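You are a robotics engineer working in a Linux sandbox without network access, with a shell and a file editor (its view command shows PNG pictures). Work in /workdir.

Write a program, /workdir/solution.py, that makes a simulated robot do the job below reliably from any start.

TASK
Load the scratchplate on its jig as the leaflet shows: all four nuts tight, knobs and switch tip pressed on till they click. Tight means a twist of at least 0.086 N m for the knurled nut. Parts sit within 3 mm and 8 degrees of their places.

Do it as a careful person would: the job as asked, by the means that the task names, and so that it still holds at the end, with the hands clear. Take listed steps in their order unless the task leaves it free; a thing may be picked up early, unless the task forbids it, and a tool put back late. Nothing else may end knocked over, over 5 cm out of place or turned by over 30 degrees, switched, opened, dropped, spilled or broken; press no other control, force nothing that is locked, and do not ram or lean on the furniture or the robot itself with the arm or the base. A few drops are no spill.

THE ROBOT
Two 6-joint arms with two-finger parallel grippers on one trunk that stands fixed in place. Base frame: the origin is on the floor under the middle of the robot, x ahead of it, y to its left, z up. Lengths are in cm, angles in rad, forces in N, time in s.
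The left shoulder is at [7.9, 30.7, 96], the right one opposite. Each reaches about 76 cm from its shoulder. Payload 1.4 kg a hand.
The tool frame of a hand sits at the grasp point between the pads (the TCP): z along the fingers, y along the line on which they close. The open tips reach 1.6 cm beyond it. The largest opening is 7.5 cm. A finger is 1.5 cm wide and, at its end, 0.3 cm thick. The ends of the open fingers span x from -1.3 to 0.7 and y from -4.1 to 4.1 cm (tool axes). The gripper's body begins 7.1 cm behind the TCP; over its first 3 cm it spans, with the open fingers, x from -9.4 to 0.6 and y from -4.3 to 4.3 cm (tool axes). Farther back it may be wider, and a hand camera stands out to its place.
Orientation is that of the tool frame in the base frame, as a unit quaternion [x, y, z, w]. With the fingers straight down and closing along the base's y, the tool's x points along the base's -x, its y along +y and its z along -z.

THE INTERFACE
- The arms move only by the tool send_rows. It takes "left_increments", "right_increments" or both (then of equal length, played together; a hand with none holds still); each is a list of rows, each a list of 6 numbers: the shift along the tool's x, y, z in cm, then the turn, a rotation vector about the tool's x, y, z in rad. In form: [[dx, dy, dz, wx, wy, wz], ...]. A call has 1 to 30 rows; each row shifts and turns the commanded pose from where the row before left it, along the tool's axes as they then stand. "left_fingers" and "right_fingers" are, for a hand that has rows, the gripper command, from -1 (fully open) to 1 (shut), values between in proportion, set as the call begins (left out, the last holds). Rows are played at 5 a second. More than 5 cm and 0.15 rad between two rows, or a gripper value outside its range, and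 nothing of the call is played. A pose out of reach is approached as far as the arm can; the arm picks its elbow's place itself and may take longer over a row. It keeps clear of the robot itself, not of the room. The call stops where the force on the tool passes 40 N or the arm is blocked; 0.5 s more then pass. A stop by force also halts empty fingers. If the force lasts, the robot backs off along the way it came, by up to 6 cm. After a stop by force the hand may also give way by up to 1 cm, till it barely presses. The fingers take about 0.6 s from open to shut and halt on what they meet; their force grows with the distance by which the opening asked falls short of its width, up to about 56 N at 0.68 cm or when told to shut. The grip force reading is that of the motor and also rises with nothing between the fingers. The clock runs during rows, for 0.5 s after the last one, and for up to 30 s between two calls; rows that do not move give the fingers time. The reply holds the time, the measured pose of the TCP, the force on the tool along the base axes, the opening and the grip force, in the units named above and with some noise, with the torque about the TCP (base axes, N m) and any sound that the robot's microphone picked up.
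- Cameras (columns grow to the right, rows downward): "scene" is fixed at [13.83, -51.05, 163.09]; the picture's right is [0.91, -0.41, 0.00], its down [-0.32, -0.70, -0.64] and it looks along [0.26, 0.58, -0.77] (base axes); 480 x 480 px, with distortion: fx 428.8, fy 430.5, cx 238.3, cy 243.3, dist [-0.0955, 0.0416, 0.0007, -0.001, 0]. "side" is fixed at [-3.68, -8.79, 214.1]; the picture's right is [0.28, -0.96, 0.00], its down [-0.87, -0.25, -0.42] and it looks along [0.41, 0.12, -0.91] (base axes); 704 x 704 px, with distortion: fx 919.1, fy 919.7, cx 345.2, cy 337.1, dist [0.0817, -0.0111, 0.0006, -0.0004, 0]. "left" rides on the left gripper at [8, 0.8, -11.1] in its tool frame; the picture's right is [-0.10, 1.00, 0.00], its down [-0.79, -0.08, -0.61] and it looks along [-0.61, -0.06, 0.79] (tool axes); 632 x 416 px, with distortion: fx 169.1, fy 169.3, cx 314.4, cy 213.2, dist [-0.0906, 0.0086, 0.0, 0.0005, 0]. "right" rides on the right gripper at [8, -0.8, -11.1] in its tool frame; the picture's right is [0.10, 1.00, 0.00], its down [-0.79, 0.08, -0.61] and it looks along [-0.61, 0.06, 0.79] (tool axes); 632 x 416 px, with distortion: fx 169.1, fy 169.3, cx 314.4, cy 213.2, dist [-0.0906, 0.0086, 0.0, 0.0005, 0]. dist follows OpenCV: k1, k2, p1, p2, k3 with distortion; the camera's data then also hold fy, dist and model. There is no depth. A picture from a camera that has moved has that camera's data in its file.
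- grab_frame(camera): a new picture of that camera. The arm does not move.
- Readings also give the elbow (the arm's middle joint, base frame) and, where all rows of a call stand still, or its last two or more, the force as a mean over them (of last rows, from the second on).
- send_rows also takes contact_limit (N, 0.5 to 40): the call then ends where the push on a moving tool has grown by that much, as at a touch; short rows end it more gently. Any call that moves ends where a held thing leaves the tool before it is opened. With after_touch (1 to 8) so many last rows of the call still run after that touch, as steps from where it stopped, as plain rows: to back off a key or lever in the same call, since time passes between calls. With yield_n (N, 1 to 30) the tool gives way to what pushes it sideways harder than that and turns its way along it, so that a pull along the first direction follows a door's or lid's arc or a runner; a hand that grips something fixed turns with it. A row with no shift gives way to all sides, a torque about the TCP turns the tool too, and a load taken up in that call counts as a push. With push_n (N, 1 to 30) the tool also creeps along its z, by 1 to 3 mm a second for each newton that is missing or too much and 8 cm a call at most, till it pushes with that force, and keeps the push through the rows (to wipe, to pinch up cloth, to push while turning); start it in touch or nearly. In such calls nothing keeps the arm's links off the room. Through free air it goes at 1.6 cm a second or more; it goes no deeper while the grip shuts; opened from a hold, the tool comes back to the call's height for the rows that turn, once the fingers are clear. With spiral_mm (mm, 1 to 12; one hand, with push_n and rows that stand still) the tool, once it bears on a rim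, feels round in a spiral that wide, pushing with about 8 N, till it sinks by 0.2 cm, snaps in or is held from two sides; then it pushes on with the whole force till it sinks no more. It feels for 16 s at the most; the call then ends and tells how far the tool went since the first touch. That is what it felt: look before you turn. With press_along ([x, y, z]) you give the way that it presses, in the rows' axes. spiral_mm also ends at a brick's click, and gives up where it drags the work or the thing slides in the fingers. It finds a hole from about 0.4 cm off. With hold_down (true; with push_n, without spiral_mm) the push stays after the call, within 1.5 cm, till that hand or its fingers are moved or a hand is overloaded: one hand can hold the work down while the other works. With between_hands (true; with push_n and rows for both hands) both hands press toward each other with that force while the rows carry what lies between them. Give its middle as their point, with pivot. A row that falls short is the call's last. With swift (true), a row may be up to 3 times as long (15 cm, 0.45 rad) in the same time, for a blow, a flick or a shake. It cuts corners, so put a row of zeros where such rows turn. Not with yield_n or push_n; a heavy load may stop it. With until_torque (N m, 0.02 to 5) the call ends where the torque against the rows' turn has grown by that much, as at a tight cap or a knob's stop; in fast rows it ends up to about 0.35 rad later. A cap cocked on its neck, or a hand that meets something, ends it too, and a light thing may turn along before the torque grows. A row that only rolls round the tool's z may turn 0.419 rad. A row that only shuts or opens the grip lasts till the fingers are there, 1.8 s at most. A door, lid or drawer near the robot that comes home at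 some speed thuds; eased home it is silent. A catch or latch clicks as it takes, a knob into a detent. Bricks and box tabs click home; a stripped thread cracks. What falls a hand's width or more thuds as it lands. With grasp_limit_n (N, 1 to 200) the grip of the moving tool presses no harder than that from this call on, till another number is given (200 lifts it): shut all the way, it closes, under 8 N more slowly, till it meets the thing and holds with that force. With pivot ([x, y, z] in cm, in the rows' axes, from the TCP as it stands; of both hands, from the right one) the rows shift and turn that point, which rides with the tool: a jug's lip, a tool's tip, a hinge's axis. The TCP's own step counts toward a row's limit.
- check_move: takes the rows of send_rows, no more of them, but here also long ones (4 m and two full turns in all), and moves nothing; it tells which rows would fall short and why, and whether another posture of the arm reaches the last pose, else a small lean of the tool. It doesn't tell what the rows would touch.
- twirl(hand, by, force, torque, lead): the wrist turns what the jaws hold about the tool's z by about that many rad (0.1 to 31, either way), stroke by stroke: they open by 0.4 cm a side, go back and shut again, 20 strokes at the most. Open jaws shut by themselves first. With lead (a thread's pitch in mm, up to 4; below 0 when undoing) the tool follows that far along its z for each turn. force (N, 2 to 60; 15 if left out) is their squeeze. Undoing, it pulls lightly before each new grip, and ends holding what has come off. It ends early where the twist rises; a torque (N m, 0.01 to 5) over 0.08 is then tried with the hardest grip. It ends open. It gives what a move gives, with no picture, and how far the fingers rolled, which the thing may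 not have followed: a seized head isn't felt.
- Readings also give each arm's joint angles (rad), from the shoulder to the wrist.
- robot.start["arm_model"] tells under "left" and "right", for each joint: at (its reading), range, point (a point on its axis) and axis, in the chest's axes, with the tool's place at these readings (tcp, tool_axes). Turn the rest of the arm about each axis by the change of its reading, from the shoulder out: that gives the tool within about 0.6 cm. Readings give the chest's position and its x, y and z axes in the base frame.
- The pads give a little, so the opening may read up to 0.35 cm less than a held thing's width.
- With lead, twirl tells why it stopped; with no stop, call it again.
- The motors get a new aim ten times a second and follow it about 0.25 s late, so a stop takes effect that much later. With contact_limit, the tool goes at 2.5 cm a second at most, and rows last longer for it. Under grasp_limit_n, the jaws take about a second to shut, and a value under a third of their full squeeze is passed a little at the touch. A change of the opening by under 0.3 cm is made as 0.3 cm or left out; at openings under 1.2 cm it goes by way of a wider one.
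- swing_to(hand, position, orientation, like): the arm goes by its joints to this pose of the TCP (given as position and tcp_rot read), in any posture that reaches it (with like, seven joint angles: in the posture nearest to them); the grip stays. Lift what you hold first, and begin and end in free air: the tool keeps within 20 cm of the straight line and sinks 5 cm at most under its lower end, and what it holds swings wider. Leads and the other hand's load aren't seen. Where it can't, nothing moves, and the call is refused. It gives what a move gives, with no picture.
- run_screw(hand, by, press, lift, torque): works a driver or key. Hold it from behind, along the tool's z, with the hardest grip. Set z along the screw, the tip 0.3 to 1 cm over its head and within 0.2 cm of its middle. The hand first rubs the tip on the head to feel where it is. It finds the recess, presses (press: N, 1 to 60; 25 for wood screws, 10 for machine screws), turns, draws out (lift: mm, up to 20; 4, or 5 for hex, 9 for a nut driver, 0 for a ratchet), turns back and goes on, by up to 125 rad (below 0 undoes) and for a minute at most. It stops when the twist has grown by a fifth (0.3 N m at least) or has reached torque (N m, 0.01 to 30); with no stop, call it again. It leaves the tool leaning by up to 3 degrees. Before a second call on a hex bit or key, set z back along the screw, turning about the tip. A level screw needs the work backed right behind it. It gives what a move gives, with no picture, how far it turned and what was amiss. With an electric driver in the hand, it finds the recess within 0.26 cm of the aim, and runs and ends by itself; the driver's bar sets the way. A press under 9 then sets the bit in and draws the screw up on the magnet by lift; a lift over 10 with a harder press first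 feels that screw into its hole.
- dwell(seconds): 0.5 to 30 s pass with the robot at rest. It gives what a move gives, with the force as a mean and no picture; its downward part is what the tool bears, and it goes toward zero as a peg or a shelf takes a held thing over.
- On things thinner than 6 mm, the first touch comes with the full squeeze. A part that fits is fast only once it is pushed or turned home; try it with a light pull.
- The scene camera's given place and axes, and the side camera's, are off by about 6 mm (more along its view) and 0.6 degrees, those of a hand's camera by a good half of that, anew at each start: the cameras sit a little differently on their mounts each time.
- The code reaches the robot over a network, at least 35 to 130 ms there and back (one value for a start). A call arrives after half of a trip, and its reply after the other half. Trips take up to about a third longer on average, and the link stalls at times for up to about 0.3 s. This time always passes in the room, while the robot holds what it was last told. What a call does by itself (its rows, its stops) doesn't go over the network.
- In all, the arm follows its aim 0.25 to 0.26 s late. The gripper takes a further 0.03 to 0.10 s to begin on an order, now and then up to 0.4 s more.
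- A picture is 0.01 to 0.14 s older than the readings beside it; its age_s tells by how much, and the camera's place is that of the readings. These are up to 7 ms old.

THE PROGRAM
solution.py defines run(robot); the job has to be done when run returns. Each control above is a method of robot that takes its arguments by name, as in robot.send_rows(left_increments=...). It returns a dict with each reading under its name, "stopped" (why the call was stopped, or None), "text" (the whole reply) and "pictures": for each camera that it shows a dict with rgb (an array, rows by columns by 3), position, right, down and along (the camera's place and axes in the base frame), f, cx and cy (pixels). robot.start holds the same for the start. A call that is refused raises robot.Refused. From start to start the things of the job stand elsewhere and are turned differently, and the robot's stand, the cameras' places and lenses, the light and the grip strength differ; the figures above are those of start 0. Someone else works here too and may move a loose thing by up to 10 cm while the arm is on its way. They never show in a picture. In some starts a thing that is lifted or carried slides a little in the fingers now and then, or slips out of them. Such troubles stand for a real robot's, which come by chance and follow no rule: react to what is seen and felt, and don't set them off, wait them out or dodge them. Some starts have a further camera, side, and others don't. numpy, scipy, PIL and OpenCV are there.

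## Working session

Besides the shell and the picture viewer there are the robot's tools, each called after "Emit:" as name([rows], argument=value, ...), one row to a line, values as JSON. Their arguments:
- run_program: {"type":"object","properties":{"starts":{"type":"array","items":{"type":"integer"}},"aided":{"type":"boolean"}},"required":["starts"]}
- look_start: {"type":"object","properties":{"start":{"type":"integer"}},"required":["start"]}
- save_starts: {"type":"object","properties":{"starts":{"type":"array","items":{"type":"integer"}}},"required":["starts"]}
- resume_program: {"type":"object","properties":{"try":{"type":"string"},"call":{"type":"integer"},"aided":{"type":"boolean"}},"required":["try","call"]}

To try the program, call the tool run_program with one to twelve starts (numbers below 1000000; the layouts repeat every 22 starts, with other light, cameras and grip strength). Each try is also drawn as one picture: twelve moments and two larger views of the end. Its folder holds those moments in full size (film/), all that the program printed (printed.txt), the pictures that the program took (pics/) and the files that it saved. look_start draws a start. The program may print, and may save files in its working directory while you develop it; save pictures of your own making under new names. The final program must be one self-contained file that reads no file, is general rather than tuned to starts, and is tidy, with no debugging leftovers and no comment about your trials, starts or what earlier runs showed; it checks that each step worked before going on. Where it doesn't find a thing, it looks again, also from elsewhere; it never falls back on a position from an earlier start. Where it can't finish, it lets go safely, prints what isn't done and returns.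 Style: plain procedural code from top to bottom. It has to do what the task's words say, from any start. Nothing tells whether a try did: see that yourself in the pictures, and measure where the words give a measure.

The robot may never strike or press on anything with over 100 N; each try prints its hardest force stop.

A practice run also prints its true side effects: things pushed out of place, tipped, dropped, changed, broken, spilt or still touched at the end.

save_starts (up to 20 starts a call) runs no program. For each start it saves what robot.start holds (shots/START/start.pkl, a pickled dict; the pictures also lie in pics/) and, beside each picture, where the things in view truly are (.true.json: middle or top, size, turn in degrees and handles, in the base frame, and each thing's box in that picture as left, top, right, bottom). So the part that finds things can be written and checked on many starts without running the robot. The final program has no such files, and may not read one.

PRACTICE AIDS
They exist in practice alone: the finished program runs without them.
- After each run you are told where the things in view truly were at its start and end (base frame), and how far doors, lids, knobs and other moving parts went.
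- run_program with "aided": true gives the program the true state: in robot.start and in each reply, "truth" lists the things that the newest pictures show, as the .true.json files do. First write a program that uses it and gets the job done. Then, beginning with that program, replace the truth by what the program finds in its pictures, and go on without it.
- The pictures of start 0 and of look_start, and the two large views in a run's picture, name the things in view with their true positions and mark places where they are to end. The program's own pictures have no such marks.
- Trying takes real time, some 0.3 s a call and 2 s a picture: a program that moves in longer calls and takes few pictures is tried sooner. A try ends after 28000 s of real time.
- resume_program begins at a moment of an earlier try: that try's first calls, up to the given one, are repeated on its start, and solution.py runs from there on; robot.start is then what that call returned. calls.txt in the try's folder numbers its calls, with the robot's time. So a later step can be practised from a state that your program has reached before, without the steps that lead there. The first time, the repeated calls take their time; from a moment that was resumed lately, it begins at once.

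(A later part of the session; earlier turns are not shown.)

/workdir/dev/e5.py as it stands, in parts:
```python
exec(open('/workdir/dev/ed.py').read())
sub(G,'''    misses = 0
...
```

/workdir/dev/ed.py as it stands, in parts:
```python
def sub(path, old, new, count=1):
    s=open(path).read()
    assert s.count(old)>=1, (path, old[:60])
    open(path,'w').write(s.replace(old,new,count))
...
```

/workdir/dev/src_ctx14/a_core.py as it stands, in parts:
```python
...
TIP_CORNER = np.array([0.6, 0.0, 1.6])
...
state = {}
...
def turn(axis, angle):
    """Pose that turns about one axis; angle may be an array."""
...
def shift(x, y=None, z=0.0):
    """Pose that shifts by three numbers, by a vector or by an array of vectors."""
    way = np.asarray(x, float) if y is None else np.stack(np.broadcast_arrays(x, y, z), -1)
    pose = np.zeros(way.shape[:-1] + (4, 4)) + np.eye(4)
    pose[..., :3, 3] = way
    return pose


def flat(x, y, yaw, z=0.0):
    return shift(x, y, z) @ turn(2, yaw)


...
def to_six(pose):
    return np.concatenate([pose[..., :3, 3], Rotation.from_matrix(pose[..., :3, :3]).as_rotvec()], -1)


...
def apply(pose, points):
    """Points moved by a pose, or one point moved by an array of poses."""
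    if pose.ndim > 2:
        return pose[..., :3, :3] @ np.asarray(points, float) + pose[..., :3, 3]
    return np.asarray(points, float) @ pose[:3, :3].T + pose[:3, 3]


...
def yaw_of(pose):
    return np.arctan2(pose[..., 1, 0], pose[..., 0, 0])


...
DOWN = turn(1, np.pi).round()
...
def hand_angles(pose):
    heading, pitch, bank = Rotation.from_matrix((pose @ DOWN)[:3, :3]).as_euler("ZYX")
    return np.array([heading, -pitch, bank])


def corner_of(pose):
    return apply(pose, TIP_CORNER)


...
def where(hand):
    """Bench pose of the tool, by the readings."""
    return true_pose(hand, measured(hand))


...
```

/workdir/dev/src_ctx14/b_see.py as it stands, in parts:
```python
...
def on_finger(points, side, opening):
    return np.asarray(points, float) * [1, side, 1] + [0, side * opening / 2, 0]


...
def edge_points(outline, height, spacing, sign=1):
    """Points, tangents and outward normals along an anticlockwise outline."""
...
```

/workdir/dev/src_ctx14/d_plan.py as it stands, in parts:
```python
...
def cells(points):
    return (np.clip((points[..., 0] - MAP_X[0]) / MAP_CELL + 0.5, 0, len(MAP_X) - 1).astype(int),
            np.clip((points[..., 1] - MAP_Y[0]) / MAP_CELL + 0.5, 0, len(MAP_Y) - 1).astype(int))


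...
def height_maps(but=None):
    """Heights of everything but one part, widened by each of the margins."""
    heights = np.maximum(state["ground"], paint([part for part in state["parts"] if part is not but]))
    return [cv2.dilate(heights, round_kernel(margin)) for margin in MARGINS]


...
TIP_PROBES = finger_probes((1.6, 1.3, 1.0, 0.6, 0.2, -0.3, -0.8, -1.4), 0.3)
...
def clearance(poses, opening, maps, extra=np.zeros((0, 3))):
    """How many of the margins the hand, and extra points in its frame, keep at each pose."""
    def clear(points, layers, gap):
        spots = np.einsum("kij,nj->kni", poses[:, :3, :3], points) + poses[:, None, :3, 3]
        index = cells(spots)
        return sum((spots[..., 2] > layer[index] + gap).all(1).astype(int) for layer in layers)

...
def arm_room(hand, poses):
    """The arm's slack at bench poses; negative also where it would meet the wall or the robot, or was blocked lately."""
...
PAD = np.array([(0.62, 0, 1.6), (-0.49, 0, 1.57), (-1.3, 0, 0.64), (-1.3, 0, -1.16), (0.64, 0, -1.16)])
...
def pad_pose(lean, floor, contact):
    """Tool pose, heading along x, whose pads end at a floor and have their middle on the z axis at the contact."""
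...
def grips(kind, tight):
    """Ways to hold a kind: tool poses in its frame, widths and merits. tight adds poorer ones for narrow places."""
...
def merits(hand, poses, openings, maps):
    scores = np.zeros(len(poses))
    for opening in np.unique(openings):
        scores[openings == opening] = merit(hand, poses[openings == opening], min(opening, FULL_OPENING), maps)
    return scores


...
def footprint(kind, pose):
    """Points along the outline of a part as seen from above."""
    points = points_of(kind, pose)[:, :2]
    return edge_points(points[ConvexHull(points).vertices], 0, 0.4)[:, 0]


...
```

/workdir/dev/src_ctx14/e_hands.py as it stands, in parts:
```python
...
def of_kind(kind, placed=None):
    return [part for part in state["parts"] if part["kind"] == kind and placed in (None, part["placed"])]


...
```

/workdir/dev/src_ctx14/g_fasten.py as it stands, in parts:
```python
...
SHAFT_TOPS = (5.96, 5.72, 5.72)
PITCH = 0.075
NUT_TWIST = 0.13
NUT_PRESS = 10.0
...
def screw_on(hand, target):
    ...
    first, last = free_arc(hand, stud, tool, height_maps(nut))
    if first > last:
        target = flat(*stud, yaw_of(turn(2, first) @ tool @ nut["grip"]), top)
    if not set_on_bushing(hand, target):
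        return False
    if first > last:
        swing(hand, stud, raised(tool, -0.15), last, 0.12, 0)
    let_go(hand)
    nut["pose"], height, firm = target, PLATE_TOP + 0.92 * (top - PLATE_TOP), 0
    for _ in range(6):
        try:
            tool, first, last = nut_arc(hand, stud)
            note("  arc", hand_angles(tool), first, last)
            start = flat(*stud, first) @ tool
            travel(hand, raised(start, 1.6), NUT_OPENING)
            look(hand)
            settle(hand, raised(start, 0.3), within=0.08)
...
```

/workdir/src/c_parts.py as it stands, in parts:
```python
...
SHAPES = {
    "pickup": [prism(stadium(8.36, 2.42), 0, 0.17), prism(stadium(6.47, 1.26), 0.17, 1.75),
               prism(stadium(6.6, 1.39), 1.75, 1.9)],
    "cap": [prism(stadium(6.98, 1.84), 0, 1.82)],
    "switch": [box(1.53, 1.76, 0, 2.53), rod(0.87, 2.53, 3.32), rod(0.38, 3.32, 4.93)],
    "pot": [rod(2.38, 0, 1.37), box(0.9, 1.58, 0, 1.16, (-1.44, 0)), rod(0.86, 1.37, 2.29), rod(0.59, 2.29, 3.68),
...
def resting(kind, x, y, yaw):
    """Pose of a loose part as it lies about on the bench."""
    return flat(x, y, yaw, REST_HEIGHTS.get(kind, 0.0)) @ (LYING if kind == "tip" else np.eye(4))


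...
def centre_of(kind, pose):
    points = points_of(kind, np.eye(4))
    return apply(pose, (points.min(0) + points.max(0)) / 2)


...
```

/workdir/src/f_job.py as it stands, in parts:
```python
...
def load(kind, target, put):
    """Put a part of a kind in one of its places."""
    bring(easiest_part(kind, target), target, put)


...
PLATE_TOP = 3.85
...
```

```bash
cd /workdir && cat > /tmp/e2.py <<'E'
exec(open('/workdir/dev/ed.py').read())
sub(G,'PITCH = 0.075\n','THREAD_TOP = 4.28\nPITCH = 0.075\n')
sub(G,'target, PLATE_TOP + 0.92 * (top - PLATE_TOP), 0','target, THREAD_TOP, 0')
E
python3 /tmp/e2.py; ls runs/041_start217/*.pkl | tr '\n' ' '; ls runs/035_start41/*.pkl; cat > dev/w65.py <<'E'
exec(open('dev/off.py').read())
state.clear();state.update(pickle.load(open('runs/035_start41/ck42.pkl','rb')))
tip=of_kind('tip')[0];print(centre_of('tip',tip['pose']),tip['pose'][:3,2]); print([(p['kind'],p['pose'][:2,3].round(1).tolist(),round(float(yaw_of(p['pose'])),2)) for p in state['parts']])
tip['pose']=resting('tip',13.5,-13.53,0.0)
maps=height_maps(tip)
ways=grips('cap',False)
for back in (1.7,2.1):
  for yaw in np.arange(0.0,0.71,0.1):
    T=flat(13.5,-13.53,yaw,0.1)@shift(-back,0)
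    free=maps[0][cells(footprint('cap',T))].max()
    m=merits('left',T@ways[0],ways[1],maps); k=np.argsort(-(m+ways[2]))[:3]
    print(back,round(yaw,1),'free',free,np.isfinite(m).sum(),[(round(m[i],2),round(ways[2][i],2),hand_angles(T@ways[0][i]).round(2).tolist(),corner_of(ways[0][i]).round(1).tolist(),arm_room('left',(T@ways[0][i])[None]).round(2)[0]) for i in k if np.isfinite(m[i])][:2])
E
python3 dev/w65.py; sed -n 283,297p src/d_plan.py
```

```text
runs/041_start217/ck126.pkl runs/041_start217/ck149.pkl runs/041_start217/ck172.pkl runs/041_start217/ck189.pkl runs/041_start217/ck226.pkl runs/041_start217/ck248.pkl runs/041_start217/ck265.pkl runs/041_start217/ck345.pkl runs/041_start217/ck372.pkl runs/041_start217/ck435.pkl runs/041_start217/ck504.pkl runs/041_start217/ck572.pkl runs/041_start217/ck64.pkl runs/041_start217/ck645.pkl runs/041_start217/ck86.pkl runs/041_start217/state.pkl runs/035_start41/ck42.pkl
runs/035_start41/state.pkl
[ 13.489 -13.541   0.42 ] [ 0.997  0.076 -0.   ]
[('plate', [0.1, -32.1], -0.0), ('cap', [-15.6, -8.8], -0.0), ('cap', [-19.4, -13.6], 2.73), ('cap', [-15.6, -3.3], 0.13), ('pickup', [-17.4, 7.8], 2.81), ('pickup', [-14.8, 15.1], 0.11), ('pickup', [-18.9, 1.1], -0.01), ('jack', [-24.1, -21.0], 1.66), ('pot', [-24.5, -5.6], -2.02), ('pot', [-13.7, -39.4], 0.98), ('knob', [-15.8, -23.7], 0.0), ('knob', [-23.1, -42.3], -0.0), ('strip', [-20.6, -27.1], 1.57), ('nut', [-20.6, -19.4], 0.0), ('nut', [-20.6, -23.2], -0.0), ('nut', [-20.6, -27.0], -0.0), ('nut', [-20.6, -30.7], -0.0), ('switch', [-5.4, -14.3], -2.88), ('tip', [12.7, -13.6], 3.03)]
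1.7 0.0 free 2.6 0 []
1.7 0.1 free 0.0 0 []
1.7 0.2 free 0.0 0 []
1.7 0.3 free 0.0 0 []
1.7 0.4 free 0.0 0 []
1.7 0.5 free 0.0 0 []
1.7 0.6 free 0.0 0 []
1.7 0.7 free 0.0 0 []
2.1 0.0 free 2.6 0 []
2.1 0.1 free 2.6 0 []
2.1 0.2 free 0.0 0 []
2.1 0.3 free 0.0 0 []
2.1 0.4 free 0.0 0 []
2.1 0.5 free 0.0 0 []
2.1 0.6 free 0.0 0 []
2.1 0.7 free 0.0 0 []

def grips(kind, tight):
    """Ways to hold a kind: tool poses in its frame, widths and merits. tight adds poorer ones for narrow places."""
    offsets = [(0, 0)] + [(-0.33, 0), (0.3, 0), (0, 0.35), (-0.33, 0.35)] * tight
    rows = [(flat(x, y, heading) @ shift(forth, 0, up) @ pad_pose(lean, floor, contact), width,
             -worse - 0.8 * abs(lean - 0.15) - 2 * (abs(forth) + up) - 40 * max(0, lean - 0.72) ** 2 * (kind == "plate"))
            for x, y, floor, contact, width, headings, worse in GRIPS[kind] for forth, up in offsets if up < contact - floor
            for lean in LEANS for heading in headings]
    return [np.array(column) for column in zip(*rows)]


def merits(hand, poses, openings, maps):
    scores = np.zeros(len(poses))
    for opening in np.unique(openings):
        scores[openings == opening] = merit(hand, poses[openings == opening], min(opening, FULL_OPENING), maps)
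```

```bash
cd /workdir && sed -n 330,577p src/c_parts.py
```

```text
    return np.vstack([np.c_[solid["outline"], np.full(len(solid["outline"]), z)] for z in (solid["bottom"], solid["top"])])


def bodies(kind):
    return PLATE_BODIES if kind == "plate" else SHAPES[kind]


def points_of(kind, pose):
    return apply(pose, np.vstack([corners(solid) for solid in bodies(kind)]))


def grounded(kind, pose, height=0.0):
    """The pose moved up or down till its lowest point is at a height."""
    return shift(0, 0, height - points_of(kind, pose)[:, 2].min()) @ pose


def upright(part):
    return part["pose"][2, 2] > 0.8


def solids(parts, but=None):
    """The parts' convex solids as planes in the bench frame."""
    return [moved_planes(solid["planes"], part["pose"]) for part in parts if part is not but
            for solid in bodies(part["kind"])]


def carry(hand, tool):
    """Move the held part along with the tool."""
    part = state[hand]["held"]
    if part:
        part["pose"] = tool @ part["grip"]


def nearest_views(views, pose, count):
    """The views that show a place best."""
    def worth(view):
        point = apply(inv(view["pose"]), pose[:3, 3] + [0, 0, 1])
        spot = project(view, point)[None]
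        clear = point[2] > 1 and in_frame(view, spot, 10)[0] and not sample(view["hidden"], spot, cv2.INTER_NEAREST)[0]
        return clear * view["pose"][2, 3] / norm(point) ** 3
    return [view for view in sorted(views, key=worth, reverse=True)[:count] if worth(view) > 0]


def nudges(pose, reach_by, count, yaws=(0.0,)):
    """Poses on a level grid round one, turned about the upright; the given one is in the middle."""
    steps = np.linspace(-reach_by, reach_by, count)
    x, y, yaw = (grid.ravel() for grid in np.meshgrid(steps, steps, yaws, indexing="ij"))
    return flat(pose[0, 3] + x, pose[1, 3] + y, yaw) @ shift(-pose[0, 3], -pose[1, 3]) @ pose


def colour_match(views, kind, pose):
    """From 0 to 1: how well the views show a kind's colours at a pose."""
    if kind in COATS and pose[2, 2] < 0.8:
        return float(coat_scores(views, kind, pose[None])[0])
    base = pose @ inv(resting(kind, 0, 0, 0))
    matches, weights = [], []
    for colours, height, outline, holes, weight in PATCHES[kind]:
        middle = outline.mean(0)
        inner = middle + (edge_points(outline, height, 0.4)[:, 0, :2] - middle) * (0.85 if holes else 0.6)
        points = apply(base, np.c_[inner, np.full(len(inner), height)])
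        values = []
        for view in views:
            spots = pixels(view, points)
            clear = in_frame(view, spots) & (sample(view["hidden"], spots, cv2.INTER_NEAREST) == 0)
            values += list(likeness(sample(tints(view), spots, cv2.INTER_LINEAR), colours)[clear])
        matches.append(np.mean(values) if values else 0.0)
        weights.append(weight)
    return float(np.average(matches, weights=weights))


LEVEL = np.array([0.2, 0.2, 0.0, 0.0, 0.0, 0.06])


def amber_blot(view, point):
    """The tip's blot near a point: the eye, the ray to its middle, and its long axis. None if there is none."""
    eye = view["pose"][:3, 3]
    across = np.linalg.svd((point - eye)[None])[2][1:]
    grid = np.stack(np.meshgrid(*[np.arange(-2.6, 2.6, 0.05)] * 2), -1)
    _, redness, blueness = np.moveaxis(sample(tints(view), pixels(view, point + grid @ across), cv2.INTER_LINEAR), -1, 0)
    amber = cv2.morphologyEx(((redness > 0.36) & (blueness < -0.42)).astype(np.uint8), cv2.MORPH_CLOSE, round_kernel(0.3))
    outlines = cv2.findContours(amber, cv2.RETR_EXTERNAL, cv2.CHAIN_APPROX_SIMPLE)[0]
    filled = [cv2.fillConvexPoly(np.zeros_like(amber), cv2.convexHull(outline), 1) for outline in outlines]
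    blots = [grid[mask > 0] for mask in filled if 150 < mask.sum() < 1050]
    if not blots:
        return None
    blot = min(blots, key=lambda blot: norm(blot.mean(0)))
    ray, (spreads, axes) = point + blot.mean(0) @ across - eye, np.linalg.eigh(np.cov(blot.T))
    return eye, ray / norm(ray), axes[:, 1] @ across * (1 - spreads[0] / spreads[1])


def fit_tip(views, pose):
    """The tip's pose near a guess, standing or lying, and how far its blots are from that in the worst view."""
    middle = apply(pose, (0, 0, 0.78))
    blots = [amber_blot(view, middle) for view in views]
    if any(blot is None for blot in blots):
        return pose, np.inf
    eyes, rays, axes = (np.array(column) for column in zip(*blots))
    across, normals = np.eye(3) - rays[:, :, None] * rays[:, None], np.cross(rays, axes)
    way = np.linalg.eigh(normals[:, :2].T @ normals[:, :2])[1][:, 0]
    way = way * np.copysign(1, way @ pose[:2, 2])
    fits = []
    for height, stance in ((0.78, turn(1, np.pi * (pose[2, 2] < -0.8)) @ shift(0, 0, -0.78)), (0.42, LYING)):
        z = support(middle) + height
        x, y = np.linalg.solve(across.sum(0)[:2, :2], np.einsum("nij,nj->i", across, eyes - [0, 0, z])[:2])
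        found = flat(x, y, np.arctan2(way[1], way[0]), z) @ stance
        misses = np.linalg.norm(np.einsum("nij,nj->ni", across, eyes - [x, y, z]), axis=1)
        fits.append((found, float(np.hypot(misses, 0.7 * normals @ found[:3, 2]).max())))
    return min(fits, key=lambda fit: fit[1])


def hollowness(view, middle, axis, length, diameter):
    """How much the end of a round part toward the camera looks like a dark hole in a lighter ring.

    Also which end that is: 1 is the one that the axis points to."""
    ray = view["pose"][:3, 3] - middle
    end, across, on_face = np.sign(ray @ axis), np.linalg.svd(ray[None])[2][1:], np.linalg.svd(axis[None])[2][1:]
    centres = middle + end * axis * length / 2 + HOLE_GRID[6:-6, 6:-6].reshape(-1, 1, 2) @ across
    red = view["rgb"][..., 0].astype(np.float32)
    face = sample(red, pixels(view, centres + np.vstack([(0, 0), disc(0.72 * diameter, count=10)]) @ on_face))
    side = sample(red, pixels(view, middle + disc(0.3, count=6) @ across)).mean()
    return float((np.sort(face[:, 1:], 1)[:, :2].mean(1) - face[:, 0]).max() / side), end


# The colours of each kind's solids, and how it may lie when it has fallen: its tilt and its turn about its own axis.
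COATS = {"pickup": ("black", "coil copper", "black"), "cap": ("cream",), "switch": ("steel",) * 3,
         "pot": ("steel", "coil amber", "steel", "brass amber"), "jack": ("black", "steel"), "knob": ("black",), "nut": ("brass",)}
SIDEWAYS = [(np.pi / 2, 0), (np.pi / 2, np.pi / 2)]
FALLEN = {"pickup": [(1.85, 0), (np.pi, 0)], "cap": [(np.pi / 2, 0)], "switch": SIDEWAYS, "jack": SIDEWAYS,
          "pot": [(tilt, spin) for tilt in (np.pi / 2, 1.94) for spin in (0.23, np.pi - 0.23)], "knob": [(np.pi / 2, 0)], "nut": []}

# The holes that tell a kind's two ends apart: their places along its x, their width, and the end that they are in.
HOLES = {"cap": (np.linspace(-2.6, 2.6, 6), 0.5, 1), "knob": ((0.0,), 0.6, -1)}


def coat_scores(views, kind, poses, others=()):
    """From 0 to 1: how well the colours in the views fit each of many poses, all near the middle one."""
    middle, total, count = poses[len(poses) // 2], np.zeros(len(poses)), 0
    hiding = list(others) + solids([dict(kind=kind, pose=middle)])
    for solid, colours in zip(SHAPES[kind], COATS[kind]):
        rim, low, high = solid["rim"][::2, 0], solid["bottom"], solid["top"]
        inner = rim.mean(0) + 0.6 * (rim - rim.mean(0))
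        points = np.vstack([inner + [0, 0, z] for z in (low, high)]
                           + [rim + [0, 0, z] for z in np.linspace(low, high, int((high - low) / 0.4) + 2)[1:-1]])
        for view in views:
            shown = shown_edges(view, points[:, None], middle, hiding)[:, 0]
            if len(shown):
                if colours not in view:
                    view[colours] = likeness(tints(view), colours)
                total += sample(view[colours], spots_at(view, poses, shown), cv2.INTER_LINEAR).sum(1)
                count += len(shown)
    return total / (count + 5)


def centre_of(kind, pose):
    points = points_of(kind, np.eye(4))
    return apply(pose, (points.min(0) + points.max(0)) / 2)


def right_way_up(views, kind, pose):
    """A cap or a knob fits its edges either way up: the pose that has its holes where the views show them."""
    places, width, holed_end = HOLES[kind]
    length, axis, seen = SHAPES[kind][0]["top"], pose[:3, 2], {}
    for view in views:
        ray = view["pose"][:3, 3] - centre_of(kind, pose)
        if abs(ray @ axis) > 0.45 * norm(ray):
            hollows = [hollowness(view, apply(pose, (x, 0, length / 2)), axis, length, 2.3 * width) for x in places]
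            hollow, end = np.median(hollows, 0)
            seen[end] = min(seen.get(end, np.inf), hollow)
    wrong = holed_end * sum(end * (hollow - 0.3) for end, hollow in seen.items()) < 0
    return pose @ shift(0, 0, length) @ turn(0, np.pi) if wrong else pose


def clash(kind, pose, others):
    """The share of a part at a pose that would lie inside other solids."""
    centre = centre_of(kind, pose)
    points = centre + 0.7 * (points_of(kind, pose) - centre)
    inside = [(points @ planes[:, :3].T + planes[:, 3]).max(1) < 0 for planes in others]
    return float(np.any(inside, 0).mean())


def fit_stance(views, kind, point, others, bias):
    """The best of all the ways in which a kind can rest near a point: how well edges and colours fit, and its pose.

    bias is what it counts for to be upright."""
    def best(poses):
        scores = edge_scores(views, SHAPES[kind], poses, others) + coat_scores(views, kind, poses, others)
        return float(scores.max()) - clash(kind, poses[np.argmax(scores)], others), poses[np.argmax(scores)]

    def refined(pose):
        pose = best(nudges(pose, 0.24, 7, np.linspace(-0.16, 0.16, 9)))[1]
        level, tipped = (best(fit_pose(views, SHAPES[kind], pose, spread, others, shift(centre_of(kind, pose)), spans)[0][None])
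                         for spread, spans in ((LEVEL, (2, 1.5)), (np.array([0.3, 0.3, 0.3, 0.2, 0.2, 0.1]), (4, 3, 2, 1.5))))
        floating = points_of(kind, tipped[1])[:, 2].min() > support(point) + 0.5
        return tipped if tipped[0] > level[0] + 0.12 and not floating else level

    def rank(fit):
        return fit[0] + bias * (fit[1][2, 2] > 0.8)

    fits = []
    for tilt, spin in [(0, 0)] + FALLEN[kind]:
        stance = turn(0, tilt) @ turn(2, spin) @ shift(-centre_of(kind, np.eye(4)))
        period = 2 * np.pi if np.sin(tilt) > 0.1 else PERIODS.get(kind, np.pi)
        fits += [best(nudges(flat(*point[:2], yaw) @ grounded(kind, stance, support(point)), 1.2, 13))
                 for yaw in np.arange(0, max(period - 0.01, 0.01), np.pi / 10)]
    return max((refined(pose) for _, pose in sorted(fits, key=rank)[-6:]), key=rank)


def blots(views, kind, near, count):
    """The points where something new with a kind's colours lies on the bench or the jig; those near a point come first."""
    xs, ys = np.arange(*BENCH_REGION[:2], CELL), np.arange(*BENCH_REGION[2:], CELL)
    grid = np.stack(np.meshgrid(xs, ys, indexing="ij"), -1)
    index, tops = cells(grid), level_tops()
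    plate = (paint(of_kind("plate")) > paint([]))[index]
    known = cv2.dilate(paint(state["parts"]) - tops, round_kernel(0.3))[index] > 0
    was_free = (cv2.dilate(np.float32(state["bare"]), round_kernel(1.2)) + tops)[index] > 0
    own, plain, shell = (colour_layer(views, colours, tops[index] + 0.6, xs, ys)
                         for colours in (" ".join(COATS[kind]), "green wood", "shell"))
    layer = own * (1 - np.where(plate, shell, plain)) ** 2 * (was_free & ~known & (grid[..., 0] < 10))
    size = np.ptp(points_of(kind, np.eye(4)), axis=0).max() ** 0.5 / CELL
    scores = cv2.GaussianBlur(layer, (0, 0), 0.35 * size) - cv2.GaussianBlur(layer, (0, 0), 1.2 * size)
    scores = scores / (1 + ((grid - near[:2]) ** 2).sum(-1) / 200)
    points = []
    for _ in range(count):
        i, j = np.unravel_index(np.argmax(scores), scores.shape)
        points.append(np.array([xs[i], ys[j], tops[index][i, j] + 0.8]))
        scores[max(0, i - 8):i + 9, max(0, j - 8):j + 9] = -9
    return points


def pin_down(views, kind, pose, reach_by=0.4, others=(), any_yaw=False):
    """Best pose of a resting part near a guess, and how well its edges and its colours fit."""
    period = PERIODS.get(kind, np.pi) if abs(pose[2, 2]) > 0.8 else 2 * np.pi
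    yaws = np.linspace(-0.12, 0.12, 7) * (0.4 if kind in ("plate", "strip") else 1) if period else (0.0,)
    about = shift(pose[:3, 3])
    fits = []
    for yaw in np.arange(0, period - 0.01, np.pi if kind == "tip" else np.pi / 12) if any_yaw and period else (0.0,):
        guess = about @ turn(2, yaw) @ inv(about) @ pose
        found, edges = search_pose(views, SHAPES[kind], nudges(guess, reach_by, 2 * int(reach_by / 0.1) + 1, yaws), others)
        fits.append((edges + 0.6 * colour_match(views, kind, found), edges, found))
    _, edges, found = max(fits, key=lambda fit: fit[0])
    if kind == "pot":
        fits = [search_pose(views, SHAPES[kind], nudges(found @ turn(2, yaw), 0.12, 5), others)
                for yaw in np.linspace(-0.28, 0.28, 15)]
        found, edges = max(fits, key=lambda fit: fit[1] - 0.25 * (not any_yaw) * abs(yaw_of(inv(pose) @ fit[0])))
    found, _ = fit_pose(views, SHAPES[kind], found, LEVEL * [1, 1, 1, 1, 1, period > 0], others, shift(found[:3, 3]))
    return found, edges, colour_match(views, kind, found)
```

```bash
cd /workdir && cat > dev/w65.py <<'E'
exec(open('dev/off.py').read())
state.clear();state.update(pickle.load(open('runs/035_start41/ck42.pkl','rb')))
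tip=of_kind('tip')[0]
tip['pose']=resting('tip',13.5,-13.53,0.0)
print(to_six(state['bench']),state['left']['errors'][:6])
allp=list(state['parts'])
for drop in ('switch','none'):
 state['parts']=[p for p in allp if p['kind']!=drop]
 maps=height_maps(tip)
 for back in (2.1,):
  for yaw in np.arange(-0.7,0.71,0.1):
    out=[]
    for tilt in (0,0.1,0.2,0.3,0.4,0.5,0.6):
      T=flat(13.5,-13.53,yaw,0.1)@shift(3.49-back,0)@turn(1,tilt)@shift(-3.49,0)
      P=apply(T,edge_points(SHAPES['cap'][0]['outline'],0,0.3)[:,0]); free=(maps[0][cells(P)]<P[:,2]).all()
      if not free: continue
      rows=[(x,lean) for x in (-2.6,-3.0) for lean in np.arange(0.5,1.01,0.05)]
      G=np.array([shift(x,0)@pad_pose(lean,0.6,1.3) for x,lean in rows])
      r=arm_room('left',T@G); c=clearance(T@G,1.84,maps)
      k=np.argmax(np.where(c>0,r,-9))
      out.append('t%.1f x%.1f l%.2f r%.2f c%d'%(tilt,*rows[k],r[k],c[k]))
    print(drop,back,round(yaw,1),' | '.join(out[:4]))
E
python3 dev/w65.py
```

```text
[60.489 22.195 74.     0.     0.     0.004] [-1.111 -0.017 -0.644 -0.001  0.021 -0.011]
switch 2.1 -0.7 t0.3 x-3.0 l1.00 r-0.37 c2 | t0.4 x-3.0 l1.00 r-0.49 c3 | t0.5 x-3.0 l1.00 r-0.62 c3 | t0.6 x-3.0 l1.00 r-0.76 c3
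switch 2.1 -0.6 t0.4 x-3.0 l1.00 r-0.46 c3 | t0.5 x-3.0 l1.00 r-0.60 c3 | t0.6 x-3.0 l1.00 r-0.74 c3
switch 2.1 -0.5 t0.4 x-3.0 l1.00 r-0.44 c3 | t0.5 x-3.0 l1.00 r-0.58 c3 | t0.6 x-3.0 l1.00 r-0.73 c3
switch 2.1 -0.4 t0.4 x-3.0 l1.00 r-0.43 c3 | t0.5 x-3.0 l1.00 r-0.58 c3 | t0.6 x-3.0 l1.00 r-0.72 c3
switch 2.1 -0.3 t0.4 x-3.0 l1.00 r-0.43 c3 | t0.5 x-3.0 l1.00 r-0.57 c3 | t0.6 x-3.0 l1.00 r-0.72 c3
switch 2.1 -0.2 t0.4 x-3.0 l1.00 r-0.43 c3 | t0.5 x-3.0 l1.00 r-0.58 c3 | t0.6 x-3.0 l1.00 r-0.72 c3
switch 2.1 -0.1 t0.4 x-3.0 l1.00 r-0.44 c3 | t0.5 x-3.0 l1.00 r-0.59 c3 | t0.6 x-3.0 l1.00 r-0.73 c3
switch 2.1 -0.0 t0.4 x-3.0 l1.00 r-0.46 c3 | t0.5 x-3.0 l1.00 r-0.60 c3 | t0.6 x-3.0 l1.00 r-0.74 c3
switch 2.1 0.1 t0.4 x-3.0 l1.00 r-0.49 c3 | t0.5 x-3.0 l1.00 r-0.62 c3 | t0.6 x-3.0 l1.00 r-0.76 c3
switch 2.1 0.2 t0.0 x-2.6 l0.50 r-0.59 c0 | t0.1 x-2.6 l0.50 r-0.71 c0 | t0.2 x-2.6 l0.50 r-0.83 c0 | t0.3 x-3.0 l1.00 r-0.41 c1
switch 2.1 0.3 t0.0 x-3.0 l0.85 r-0.30 c2 | t0.1 x-3.0 l1.00 r-0.11 c2 | t0.2 x-3.0 l1.00 r-0.36 c2 | t0.3 x-3.0 l1.00 r-0.46 c3
switch 2.1 0.4 t0.0 x-3.0 l0.85 r-0.37 c3 | t0.1 x-3.0 l1.00 r-0.34 c3 | t0.2 x-3.0 l1.00 r-0.43 c3 | t0.3 x-3.0 l1.00 r-0.52 c3
switch 2.1 0.5 t0.0 x-3.0 l0.85 r-0.46 c3 | t0.1 x-3.0 l1.00 r-0.43 c3 | t0.2 x-3.0 l1.00 r-0.50 c3 | t0.3 x-3.0 l1.00 r-0.58 c3
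switch 2.1 0.6 t0.0 x-3.0 l0.85 r-0.55 c3 | t0.1 x-3.0 l1.00 r-0.52 c3 | t0.2 x-3.0 l1.00 r-0.59 c3 | t0.3 x-3.0 l1.00 r-0.66 c3
switch 2.1 0.7 t0.0 x-3.0 l0.85 r-0.65 c3 | t0.1 x-3.0 l1.00 r-0.63 c3 | t0.2 x-3.0 l1.00 r-0.68 c3 | t0.3 x-3.0 l1.00 r-0.74 c3
none 2.1 -0.7 t0.3 x-3.0 l1.00 r-0.37 c2 | t0.4 x-3.0 l1.00 r-0.49 c3 | t0.5 x-3.0 l1.00 r-0.62 c3 | t0.6 x-3.0 l1.00 r-0.76 c3
none 2.1 -0.6 t0.4 x-3.0 l1.00 r-0.46 c3 | t0.5 x-3.0 l1.00 r-0.60 c3 | t0.6 x-3.0 l1.00 r-0.74 c3
none 2.1 -0.5 t0.4 x-3.0 l1.00 r-0.44 c3 | t0.5 x-3.0 l1.00 r-0.58 c3 | t0.6 x-3.0 l1.00 r-0.73 c3
none 2.1 -0.4 t0.4 x-3.0 l1.00 r-0.43 c3 | t0.5 x-3.0 l1.00 r-0.58 c3 | t0.6 x-3.0 l1.00 r-0.72 c3
none 2.1 -0.3 t0.4 x-3.0 l1.00 r-0.43 c3 | t0.5 x-3.0 l1.00 r-0.57 c3 | t0.6 x-3.0 l1.00 r-0.72 c3
none 2.1 -0.2 t0.4 x-3.0 l1.00 r-0.43 c3 | t0.5 x-3.0 l1.00 r-0.58 c3 | t0.6 x-3.0 l1.00 r-0.72 c3
none 2.1 -0.1 t0.4 x-3.0 l1.00 r-0.44 c3 | t0.5 x-3.0 l1.00 r-0.59 c3 | t0.6 x-3.0 l1.00 r-0.73 c3
none 2.1 -0.0 t0.4 x-3.0 l1.00 r-0.46 c3 | t0.5 x-3.0 l1.00 r-0.60 c3 | t0.6 x-3.0 l1.00 r-0.74 c3
none 2.1 0.1 t0.4 x-3.0 l1.00 r-0.49 c3 | t0.5 x-3.0 l1.00 r-0.62 c3 | t0.6 x-3.0 l1.00 r-0.76 c3
none 2.1 0.2 t0.0 x-2.6 l0.50 r-0.59 c0 | t0.1 x-2.6 l0.50 r-0.71 c0 | t0.2 x-2.6 l0.50 r-0.83 c0 | t0.3 x-3.0 l1.00 r-0.41 c1
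none 2.1 0.3 t0.0 x-3.0 l0.85 r-0.30 c2 | t0.1 x-3.0 l1.00 r-0.11 c2 | t0.2 x-3.0 l1.00 r-0.36 c2 | t0.3 x-3.0 l1.00 r-0.46 c3
none 2.1 0.4 t0.0 x-3.0 l0.85 r-0.37 c3 | t0.1 x-3.0 l1.00 r-0.34 c3 | t0.2 x-3.0 l1.00 r-0.43 c3 | t0.3 x-3.0 l1.00 r-0.52 c3
none 2.1 0.5 t0.0 x-3.0 l0.85 r-0.46 c3 | t0.1 x-3.0 l1.00 r-0.43 c3 | t0.2 x-3.0 l1.00 r-0.50 c3 | t0.3 x-3.0 l1.00 r-0.58 c3
none 2.1 0.6 t0.0 x-3.0 l0.85 r-0.55 c3 | t0.1 x-3.0 l1.00 r-0.52 c3 | t0.2 x-3.0 l1.00 r-0.59 c3 | t0.3 x-3.0 l1.00 r-0.66 c3
none 2.1 0.7 t0.0 x-3.0 l0.85 r-0.65 c3 | t0.1 x-3.0 l1.00 r-0.63 c3 | t0.2 x-3.0 l1.00 r-0.68 c3 | t0.3 x-3.0 l1.00 r-0.74 c3
```

```bash
cd /workdir && cat > dev/w66.py <<'E'
exec(open('dev/off.py').read())
state.clear();state.update(pickle.load(open(sys.argv[1],'rb')))
tip=of_kind('tip')[0]
state['parts']=[tip]
maps=height_maps(tip)
op=1.4
sk,be,la=(g.ravel() for g in np.meshgrid((-0.3,-0.15,0,0.15,0.3),np.arange(-0.7,0.71,0.05),np.arange(0.4,1.3,0.025),indexing='ij'))
R=turn(2,sk)@turn(0,be)@turn(1,-la)@DOWN@shift(-TIP_CORNER)
pts=np.vstack([on_finger(TIP_PROBES,s,op) for s in (1,-1)])
low=np.einsum('kij,nj->kni',R[:,:3,:3],pts)[...,2].min(1)+R[:,2,3]
R=shift(0,0,0.04-low)@R
# point on the pad's end edge (mid plane) at height 0.42
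a,b=apply(R,PAD[0]),apply(R,PAD[1]); s=(0.42-a[:,2])/(b[:,2]-a[:,2]); ok=(s>-0.1)&(s<1.2)
front=a+np.clip(s,0,1)[:,None]*(b-a)
R=(shift(-front[:,0],-front[:,1],0)@R)[ok]; sk,be,la=sk[ok],be[ok],la[ok]
for yaw in eval(sys.argv[2]):
  print('yaw',yaw)
  for y in (7,0,-5,-9,-12,-13.5,-15,-17,-19):
    o=[]
    for x in (13.5,13,12.5,12,11.5,11,10.5):
        T=flat(x,y,yaw)@shift(-0.78+0.45,0)@R
        r=arm_room('left',T); g=np.flatnonzero(r>-0.3)
        g=g[clearance(T[g],op,maps)>0] if len(g) else g
        if len(g):
            k=g[np.argmax(np.minimum(r[g],0.15)-0.01*abs(be[g]))]; o.append('%5.2f(%4.1f %4.1f %.2f)'%(r[k],sk[k],be[k],la[k]))
        else: o.append(' '*20+'.')
    print('%5.1f'%y,*o)
E
python3 dev/w66.py runs/035_start41/ck42.pkl "(0,-0.5)"
```

```text
yaw 0
  7.0  0.04( 0.3 -0.2 0.73)  0.13(-0.3  0.4 0.70)  0.03( 0.0 -0.2 0.73) -0.07( 0.0  0.0 0.68)                     .                     .                     .
  0.0  0.02( 0.3 -0.3 0.70)  0.12( 0.3 -0.3 0.70)  0.04( 0.0 -0.2 0.73) -0.28( 0.0 -0.0 0.68)                     .                     .                     .
 -5.0 -0.21( 0.3 -0.3 0.70) -0.00( 0.3 -0.3 0.70) -0.09( 0.0 -0.2 0.73)                     .                     .                     .                     .
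 -9.0                     .                     .                     .                     .                     .                     .                     .
-12.0                     .                     .                     .                     .                     .                     .                     .
-13.5                     .                     .                     .                     .                     .                     .                     .
-15.0                     .                     .                     .                     .                     . -0.29( 0.3 -0.0 0.93) -0.09( 0.3 -0.0 0.93)
-17.0 -0.10( 0.1 -0.4 0.85)  0.04( 0.1 -0.4 0.85)  0.13( 0.1 -0.4 0.85)  0.20( 0.1 -0.3 0.90)  0.19( 0.0 -0.2 0.90)  0.17( 0.0 -0.1 0.90)  0.16( 0.0  0.0 0.93)
-19.0 -0.29( 0.3 -0.4 0.88) -0.13( 0.3 -0.4 0.88)  0.02( 0.3 -0.4 0.88)  0.12( 0.3 -0.4 0.88)  0.17( 0.0 -0.3 0.90)  0.18(-0.1 -0.3 0.90)  0.17(-0.1 -0.0 0.93)
yaw -0.5
  7.0  0.14(-0.1  0.4 0.70)  0.16( 0.1  0.4 0.70) -0.06( 0.3 -0.0 0.73) -0.10( 0.3  0.1 0.68)                     .                     .                     .
  0.0  0.07(-0.1  0.4 0.70) -0.02( 0.3  0.0 0.75) -0.08( 0.3 -0.0 0.73) -0.28( 0.3  0.1 0.68)                     .                     .                     .
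 -5.0 -0.29(-0.3  0.4 0.68) -0.29( 0.3  0.0 0.75) -0.29( 0.3 -0.0 0.73)                     .                     .                     .                     .
 -9.0                     .                     .                     .                     .                     .                     .                     .
-12.0                     .                     .                     .                     .                     .                     .                     .
-13.5                     .                     .                     .                     .                     .                     .                     .
-15.0                     .                     .                     .                     . -0.29(-0.3  0.4 0.70) -0.07(-0.3  0.4 0.70)  0.06(-0.3  0.4 0.70)
-17.0                     .                     .                     .                     .                     .                     . -0.23(-0.3  0.4 0.70)
-19.0                     .                     .                     .                     .                     .                     .                     .
```

```bash
cd /workdir && cat > dev/w67.py <<'E'
exec(open('dev/off.py').read())
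state.clear();state.update(pickle.load(open(sys.argv[1],'rb')))
tip=of_kind('tip')[0]; allp=state['parts']
rim=edge_points(SHAPES['cap'][0]['outline'],0,0.3)[:,0]
for parts in ([tip],allp):
  state['parts']=parts
  maps=height_maps(tip)
  res=[]
  for gx in (-2.6,-3.0):
   for rel in (0.7,0.8,0.9,1.0):
    G=shift(gx,0)@pad_pose(rel,0.6,1.3)
    yaw,tilt,roll=(g.ravel() for g in np.meshgrid(np.arange(0,0.71,0.05),np.arange(-0.05,0.31,0.05),np.arange(-0.6,0.11,0.05),indexing='ij'))
    T=flat(13.5,-13.53,yaw)@shift(1.2,0)@turn(1,tilt)@turn(0,roll)@shift(-3.49,0)
    P=np.einsum('kij,nj->kni',T[:,:3,:3],rim)+T[:,None,:3,3]
    dz=0.05-P[...,2].min(1); T=shift(0,0,dz)@T; P[...,2]+=dz[:,None]
    apex=apply(T,(3.49,0,0))[:,2]
    free=(maps[0][cells(P)]<P[...,2]).all(1)
    r=arm_room('left',T@G); c=clearance(T@G,1.84,maps)
    ok=free&(c>0)
    o=[]
    for lim in (0.3,0.4,0.5,0.6):
        s=np.where(ok&(apex<lim),r,-9);k=np.argmax(s)
        o.append('r%.2f y%.2f t%.2f b%.2f c%d'%(s[k],yaw[k],tilt[k],roll[k],c[k]))
    print(len(parts),gx,rel,' | '.join(o))
E
python3 dev/w67.py runs/035_start41/ck42.pkl; sed -i 's/for y in (7,0,-5,-9,-12,-13.5,-15,-17,-19)/for y in eval(sys.argv[3])/' dev/w66.py;  python3 dev/w66.py runs/035_start41/ck42.pkl "(0,0.3,0.6)" "(-14.5,-15,-15.5,-16,-16.5,-17,-18)"
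```

```text
1 -2.6 0.7 r-0.29 y0.40 t0.00 b-0.25 c2 | r0.22 y0.45 t0.15 b-0.55 c1 | r0.41 y0.50 t0.10 b-0.60 c1 | r0.50 y0.60 t0.00 b-0.60 c2
1 -2.6 0.8 r0.14 y0.40 t0.00 b-0.25 c2 | r0.38 y0.45 t0.15 b-0.55 c1 | r0.51 y0.50 t0.10 b-0.60 c1 | r0.55 y0.55 t0.05 b-0.60 c1
1 -2.6 0.9 r0.32 y0.40 t0.00 b-0.25 c2 | r0.48 y0.45 t0.15 b-0.55 c1 | r0.58 y0.50 t0.10 b-0.60 c1 | r0.58 y0.50 t0.10 b-0.60 c1
1 -2.6 1.0 r0.43 y0.40 t0.05 b-0.30 c2 | r0.56 y0.45 t0.15 b-0.55 c1 | r0.63 y0.50 t0.10 b-0.60 c1 | r0.63 y0.50 t0.10 b-0.60 c1
1 -3.0 0.7 r-0.02 y0.35 t0.00 b-0.25 c1 | r0.26 y0.45 t0.15 b-0.55 c1 | r0.44 y0.50 t0.10 b-0.60 c1 | r0.55 y0.55 t0.00 b-0.60 c1
1 -3.0 0.8 r0.18 y0.40 t0.00 b-0.25 c2 | r0.41 y0.45 t0.15 b-0.55 c1 | r0.53 y0.50 t0.05 b-0.55 c1 | r0.60 y0.50 t0.05 b-0.60 c1
1 -3.0 0.9 r0.40 y0.35 t0.05 b-0.30 c1 | r0.51 y0.45 t0.15 b-0.55 c1 | r0.61 y0.50 t0.10 b-0.60 c2 | r0.62 y0.60 t0.00 b-0.60 c3
1 -3.0 1.0 r0.46 y0.40 t0.05 b-0.30 c2 | r0.58 y0.45 t0.15 b-0.55 c1 | r0.65 y0.50 t0.10 b-0.60 c2 | r0.65 y0.50 t0.10 b-0.60 c2
19 -2.6 0.7 r-0.29 y0.40 t0.00 b-0.25 c2 | r0.22 y0.45 t0.15 b-0.55 c1 | r0.41 y0.50 t0.10 b-0.60 c1 | r0.50 y0.60 t0.00 b-0.60 c2
19 -2.6 0.8 r0.14 y0.40 t0.00 b-0.25 c2 | r0.38 y0.45 t0.15 b-0.55 c1 | r0.51 y0.50 t0.10 b-0.60 c1 | r0.55 y0.55 t0.05 b-0.60 c1
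19 -2.6 0.9 r0.31 y0.40 t0.05 b-0.30 c2 | r0.48 y0.45 t0.15 b-0.55 c1 | r0.58 y0.50 t0.10 b-0.60 c1 | r0.58 y0.50 t0.10 b-0.60 c1
19 -2.6 1.0 r0.41 y0.40 t0.15 b-0.40 c1 | r0.56 y0.45 t0.15 b-0.55 c1 | r0.58 y0.50 t0.15 b-0.60 c2 | r0.58 y0.50 t0.15 b-0.60 c2
19 -3.0 0.7 r-0.02 y0.35 t0.00 b-0.25 c1 | r0.26 y0.45 t0.15 b-0.55 c1 | r0.44 y0.50 t0.10 b-0.60 c1 | r0.55 y0.55 t0.00 b-0.60 c1
19 -3.0 0.8 r0.18 y0.40 t0.00 b-0.25 c2 | r0.41 y0.45 t0.15 b-0.55 c1 | r0.53 y0.50 t0.05 b-0.55 c1 | r0.60 y0.50 t0.05 b-0.60 c1
19 -3.0 0.9 r0.40 y0.35 t0.05 b-0.30 c1 | r0.51 y0.45 t0.15 b-0.55 c1 | r0.61 y0.50 t0.10 b-0.60 c2 | r0.61 y0.50 t0.10 b-0.60 c2
19 -3.0 1.0 r0.44 y0.40 t0.15 b-0.40 c2 | r0.58 y0.45 t0.15 b-0.55 c1 | r0.64 y0.45 t0.15 b-0.60 c1 | r0.64 y0.45 t0.15 b-0.60 c1
yaw 0
-14.5                     .                     .                     .                     .                     .                     .                     .
-15.0                     .                     .                     .                     .                     . -0.29( 0.3 -0.0 0.93) -0.09( 0.3 -0.0 0.93)
-15.5                     . -0.29( 0.3 -0.2 0.90) -0.13( 0.3 -0.2 0.90)  0.02( 0.3 -0.2 0.90)  0.12( 0.3 -0.2 0.90)  0.20( 0.3 -0.2 0.90)  0.18( 0.3 -0.2 0.90)
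-16.0 -0.16( 0.3 -0.3 0.90)  0.01( 0.3 -0.3 0.90)  0.11( 0.3 -0.3 0.90)  0.19( 0.3 -0.3 0.90)  0.18( 0.3 -0.3 0.90)  0.15( 0.0  0.0 0.93)  0.16( 0.0  0.0 0.90)
-16.5 -0.06( 0.3 -0.4 0.85)  0.06( 0.3 -0.4 0.85)  0.15( 0.3 -0.4 0.85)  0.16( 0.1 -0.3 0.90)  0.18( 0.0 -0.2 0.90)  0.17( 0.0 -0.0 0.93)  0.19( 0.0  0.0 0.93)
-17.0 -0.10( 0.1 -0.4 0.85)  0.04( 0.1 -0.4 0.85)  0.13( 0.1 -0.4 0.85)  0.20( 0.1 -0.3 0.90)  0.19( 0.0 -0.2 0.90)  0.17( 0.0 -0.1 0.90)  0.16( 0.0  0.0 0.93)
-18.0 -0.28( 0.1 -0.4 0.85) -0.06( 0.1 -0.4 0.85)  0.07( 0.1 -0.4 0.85)  0.16( 0.1 -0.4 0.85)  0.18( 0.0 -0.3 0.90)  0.16( 0.0 -0.2 0.90)  0.18( 0.0 -0.1 0.90)
yaw 0.3
-14.5                     . -0.29( 0.3 -0.4 0.88) -0.30( 0.3 -0.3 0.90)                     . -0.29( 0.3 -0.3 0.90) -0.13( 0.3 -0.3 0.90)  0.01( 0.3 -0.3 0.90)
-15.0 -0.30( 0.3 -0.4 0.85) -0.18( 0.3 -0.4 0.85) -0.01( 0.3 -0.4 0.85)  0.10( 0.3 -0.4 0.85)  0.18( 0.3 -0.4 0.85)  0.15( 0.1 -0.3 0.90)  0.19( 0.1 -0.3 0.88)
-15.5 -0.09( 0.1 -0.4 0.85)  0.04( 0.1 -0.4 0.85)  0.13( 0.1 -0.4 0.85)  0.17( 0.1 -0.4 0.83)  0.15( 0.1 -0.3 0.90)  0.19( 0.0 -0.2 0.90)  0.15(-0.1 -0.0 0.93)
-16.0 -0.08( 0.0 -0.4 0.88)  0.05( 0.0 -0.4 0.88)  0.14( 0.0 -0.4 0.88)  0.18( 0.0 -0.3 0.90)  0.19(-0.1 -0.2 0.90)  0.20(-0.1 -0.2 0.90)  0.22(-0.3  0.0 0.93)
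-16.5 -0.07( 0.0 -0.4 0.85)  0.05( 0.0 -0.4 0.85)  0.15( 0.0 -0.4 0.85)  0.15(-0.1 -0.3 0.90)  0.17(-0.3 -0.2 0.90)  0.16(-0.3 -0.0 0.93)  0.18(-0.3  0.0 0.93)
-17.0 -0.12(-0.1 -0.4 0.85)  0.03(-0.1 -0.4 0.85)  0.12(-0.1 -0.4 0.85)  0.19(-0.1 -0.3 0.90)  0.19(-0.3 -0.2 0.90)  0.16(-0.3 -0.1 0.90)  0.20(-0.3 -0.0 0.93)
-18.0 -0.29(-0.1 -0.4 0.85) -0.07(-0.1 -0.4 0.85)  0.06(-0.1 -0.4 0.85)  0.15(-0.1 -0.4 0.85)  0.17(-0.3 -0.3 0.90)  0.20(-0.3 -0.2 0.90)  0.17(-0.3 -0.1 0.90)
yaw 0.6
-14.5                     . -0.30( 0.0 -0.4 0.88) -0.17( 0.0 -0.4 0.88) -0.28( 0.0 -0.3 0.90) -0.04( 0.0 -0.3 0.90)  0.07( 0.0 -0.3 0.90)  0.16( 0.0 -0.3 0.90)
-15.0 -0.30(-0.1 -0.3 0.90) -0.20(-0.1 -0.3 0.90) -0.01(-0.1 -0.3 0.90)  0.09(-0.1 -0.3 0.90)  0.18(-0.1 -0.3 0.90)  0.25(-0.1 -0.3 0.90)  0.17(-0.1 -0.3 0.88)
-15.5 -0.13(-0.1 -0.4 0.85)  0.02(-0.1 -0.4 0.85)  0.12(-0.1 -0.4 0.85)  0.16(-0.1 -0.4 0.83)  0.17(-0.1 -0.4 0.85)  0.17(-0.3 -0.2 0.90)  0.15(-0.3 -0.2 0.90)
-16.0 -0.11(-0.3 -0.4 0.88)  0.03(-0.3 -0.4 0.88)  0.13(-0.3 -0.4 0.88)  0.17(-0.3 -0.3 0.90)  0.16(-0.3 -0.3 0.90)  0.18(-0.3 -0.3 0.88)  0.16(-0.3 -0.2 0.88)
-16.5 -0.10(-0.3 -0.4 0.85)  0.04(-0.3 -0.4 0.85)  0.13(-0.3 -0.4 0.85)  0.17(-0.3 -0.4 0.88)  0.16(-0.3 -0.3 0.88)  0.20(-0.3 -0.3 0.90)  0.18(-0.3 -0.2 0.90)
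-17.0 -0.19(-0.3 -0.4 0.85) -0.01(-0.3 -0.4 0.85)  0.10(-0.3 -0.4 0.85)  0.18(-0.3 -0.4 0.85)  0.18(-0.3 -0.3 0.90)  0.16(-0.3 -0.3 0.90)  0.18(-0.3 -0.3 0.88)
-18.0 -0.30(-0.3 -0.4 0.85) -0.14(-0.3 -0.4 0.85)  0.01(-0.3 -0.4 0.85)  0.11(-0.3 -0.4 0.85)  0.15(-0.3 -0.4 0.88)  0.18(-0.3 -0.3 0.90)  0.16(-0.3 -0.3 0.90)
```

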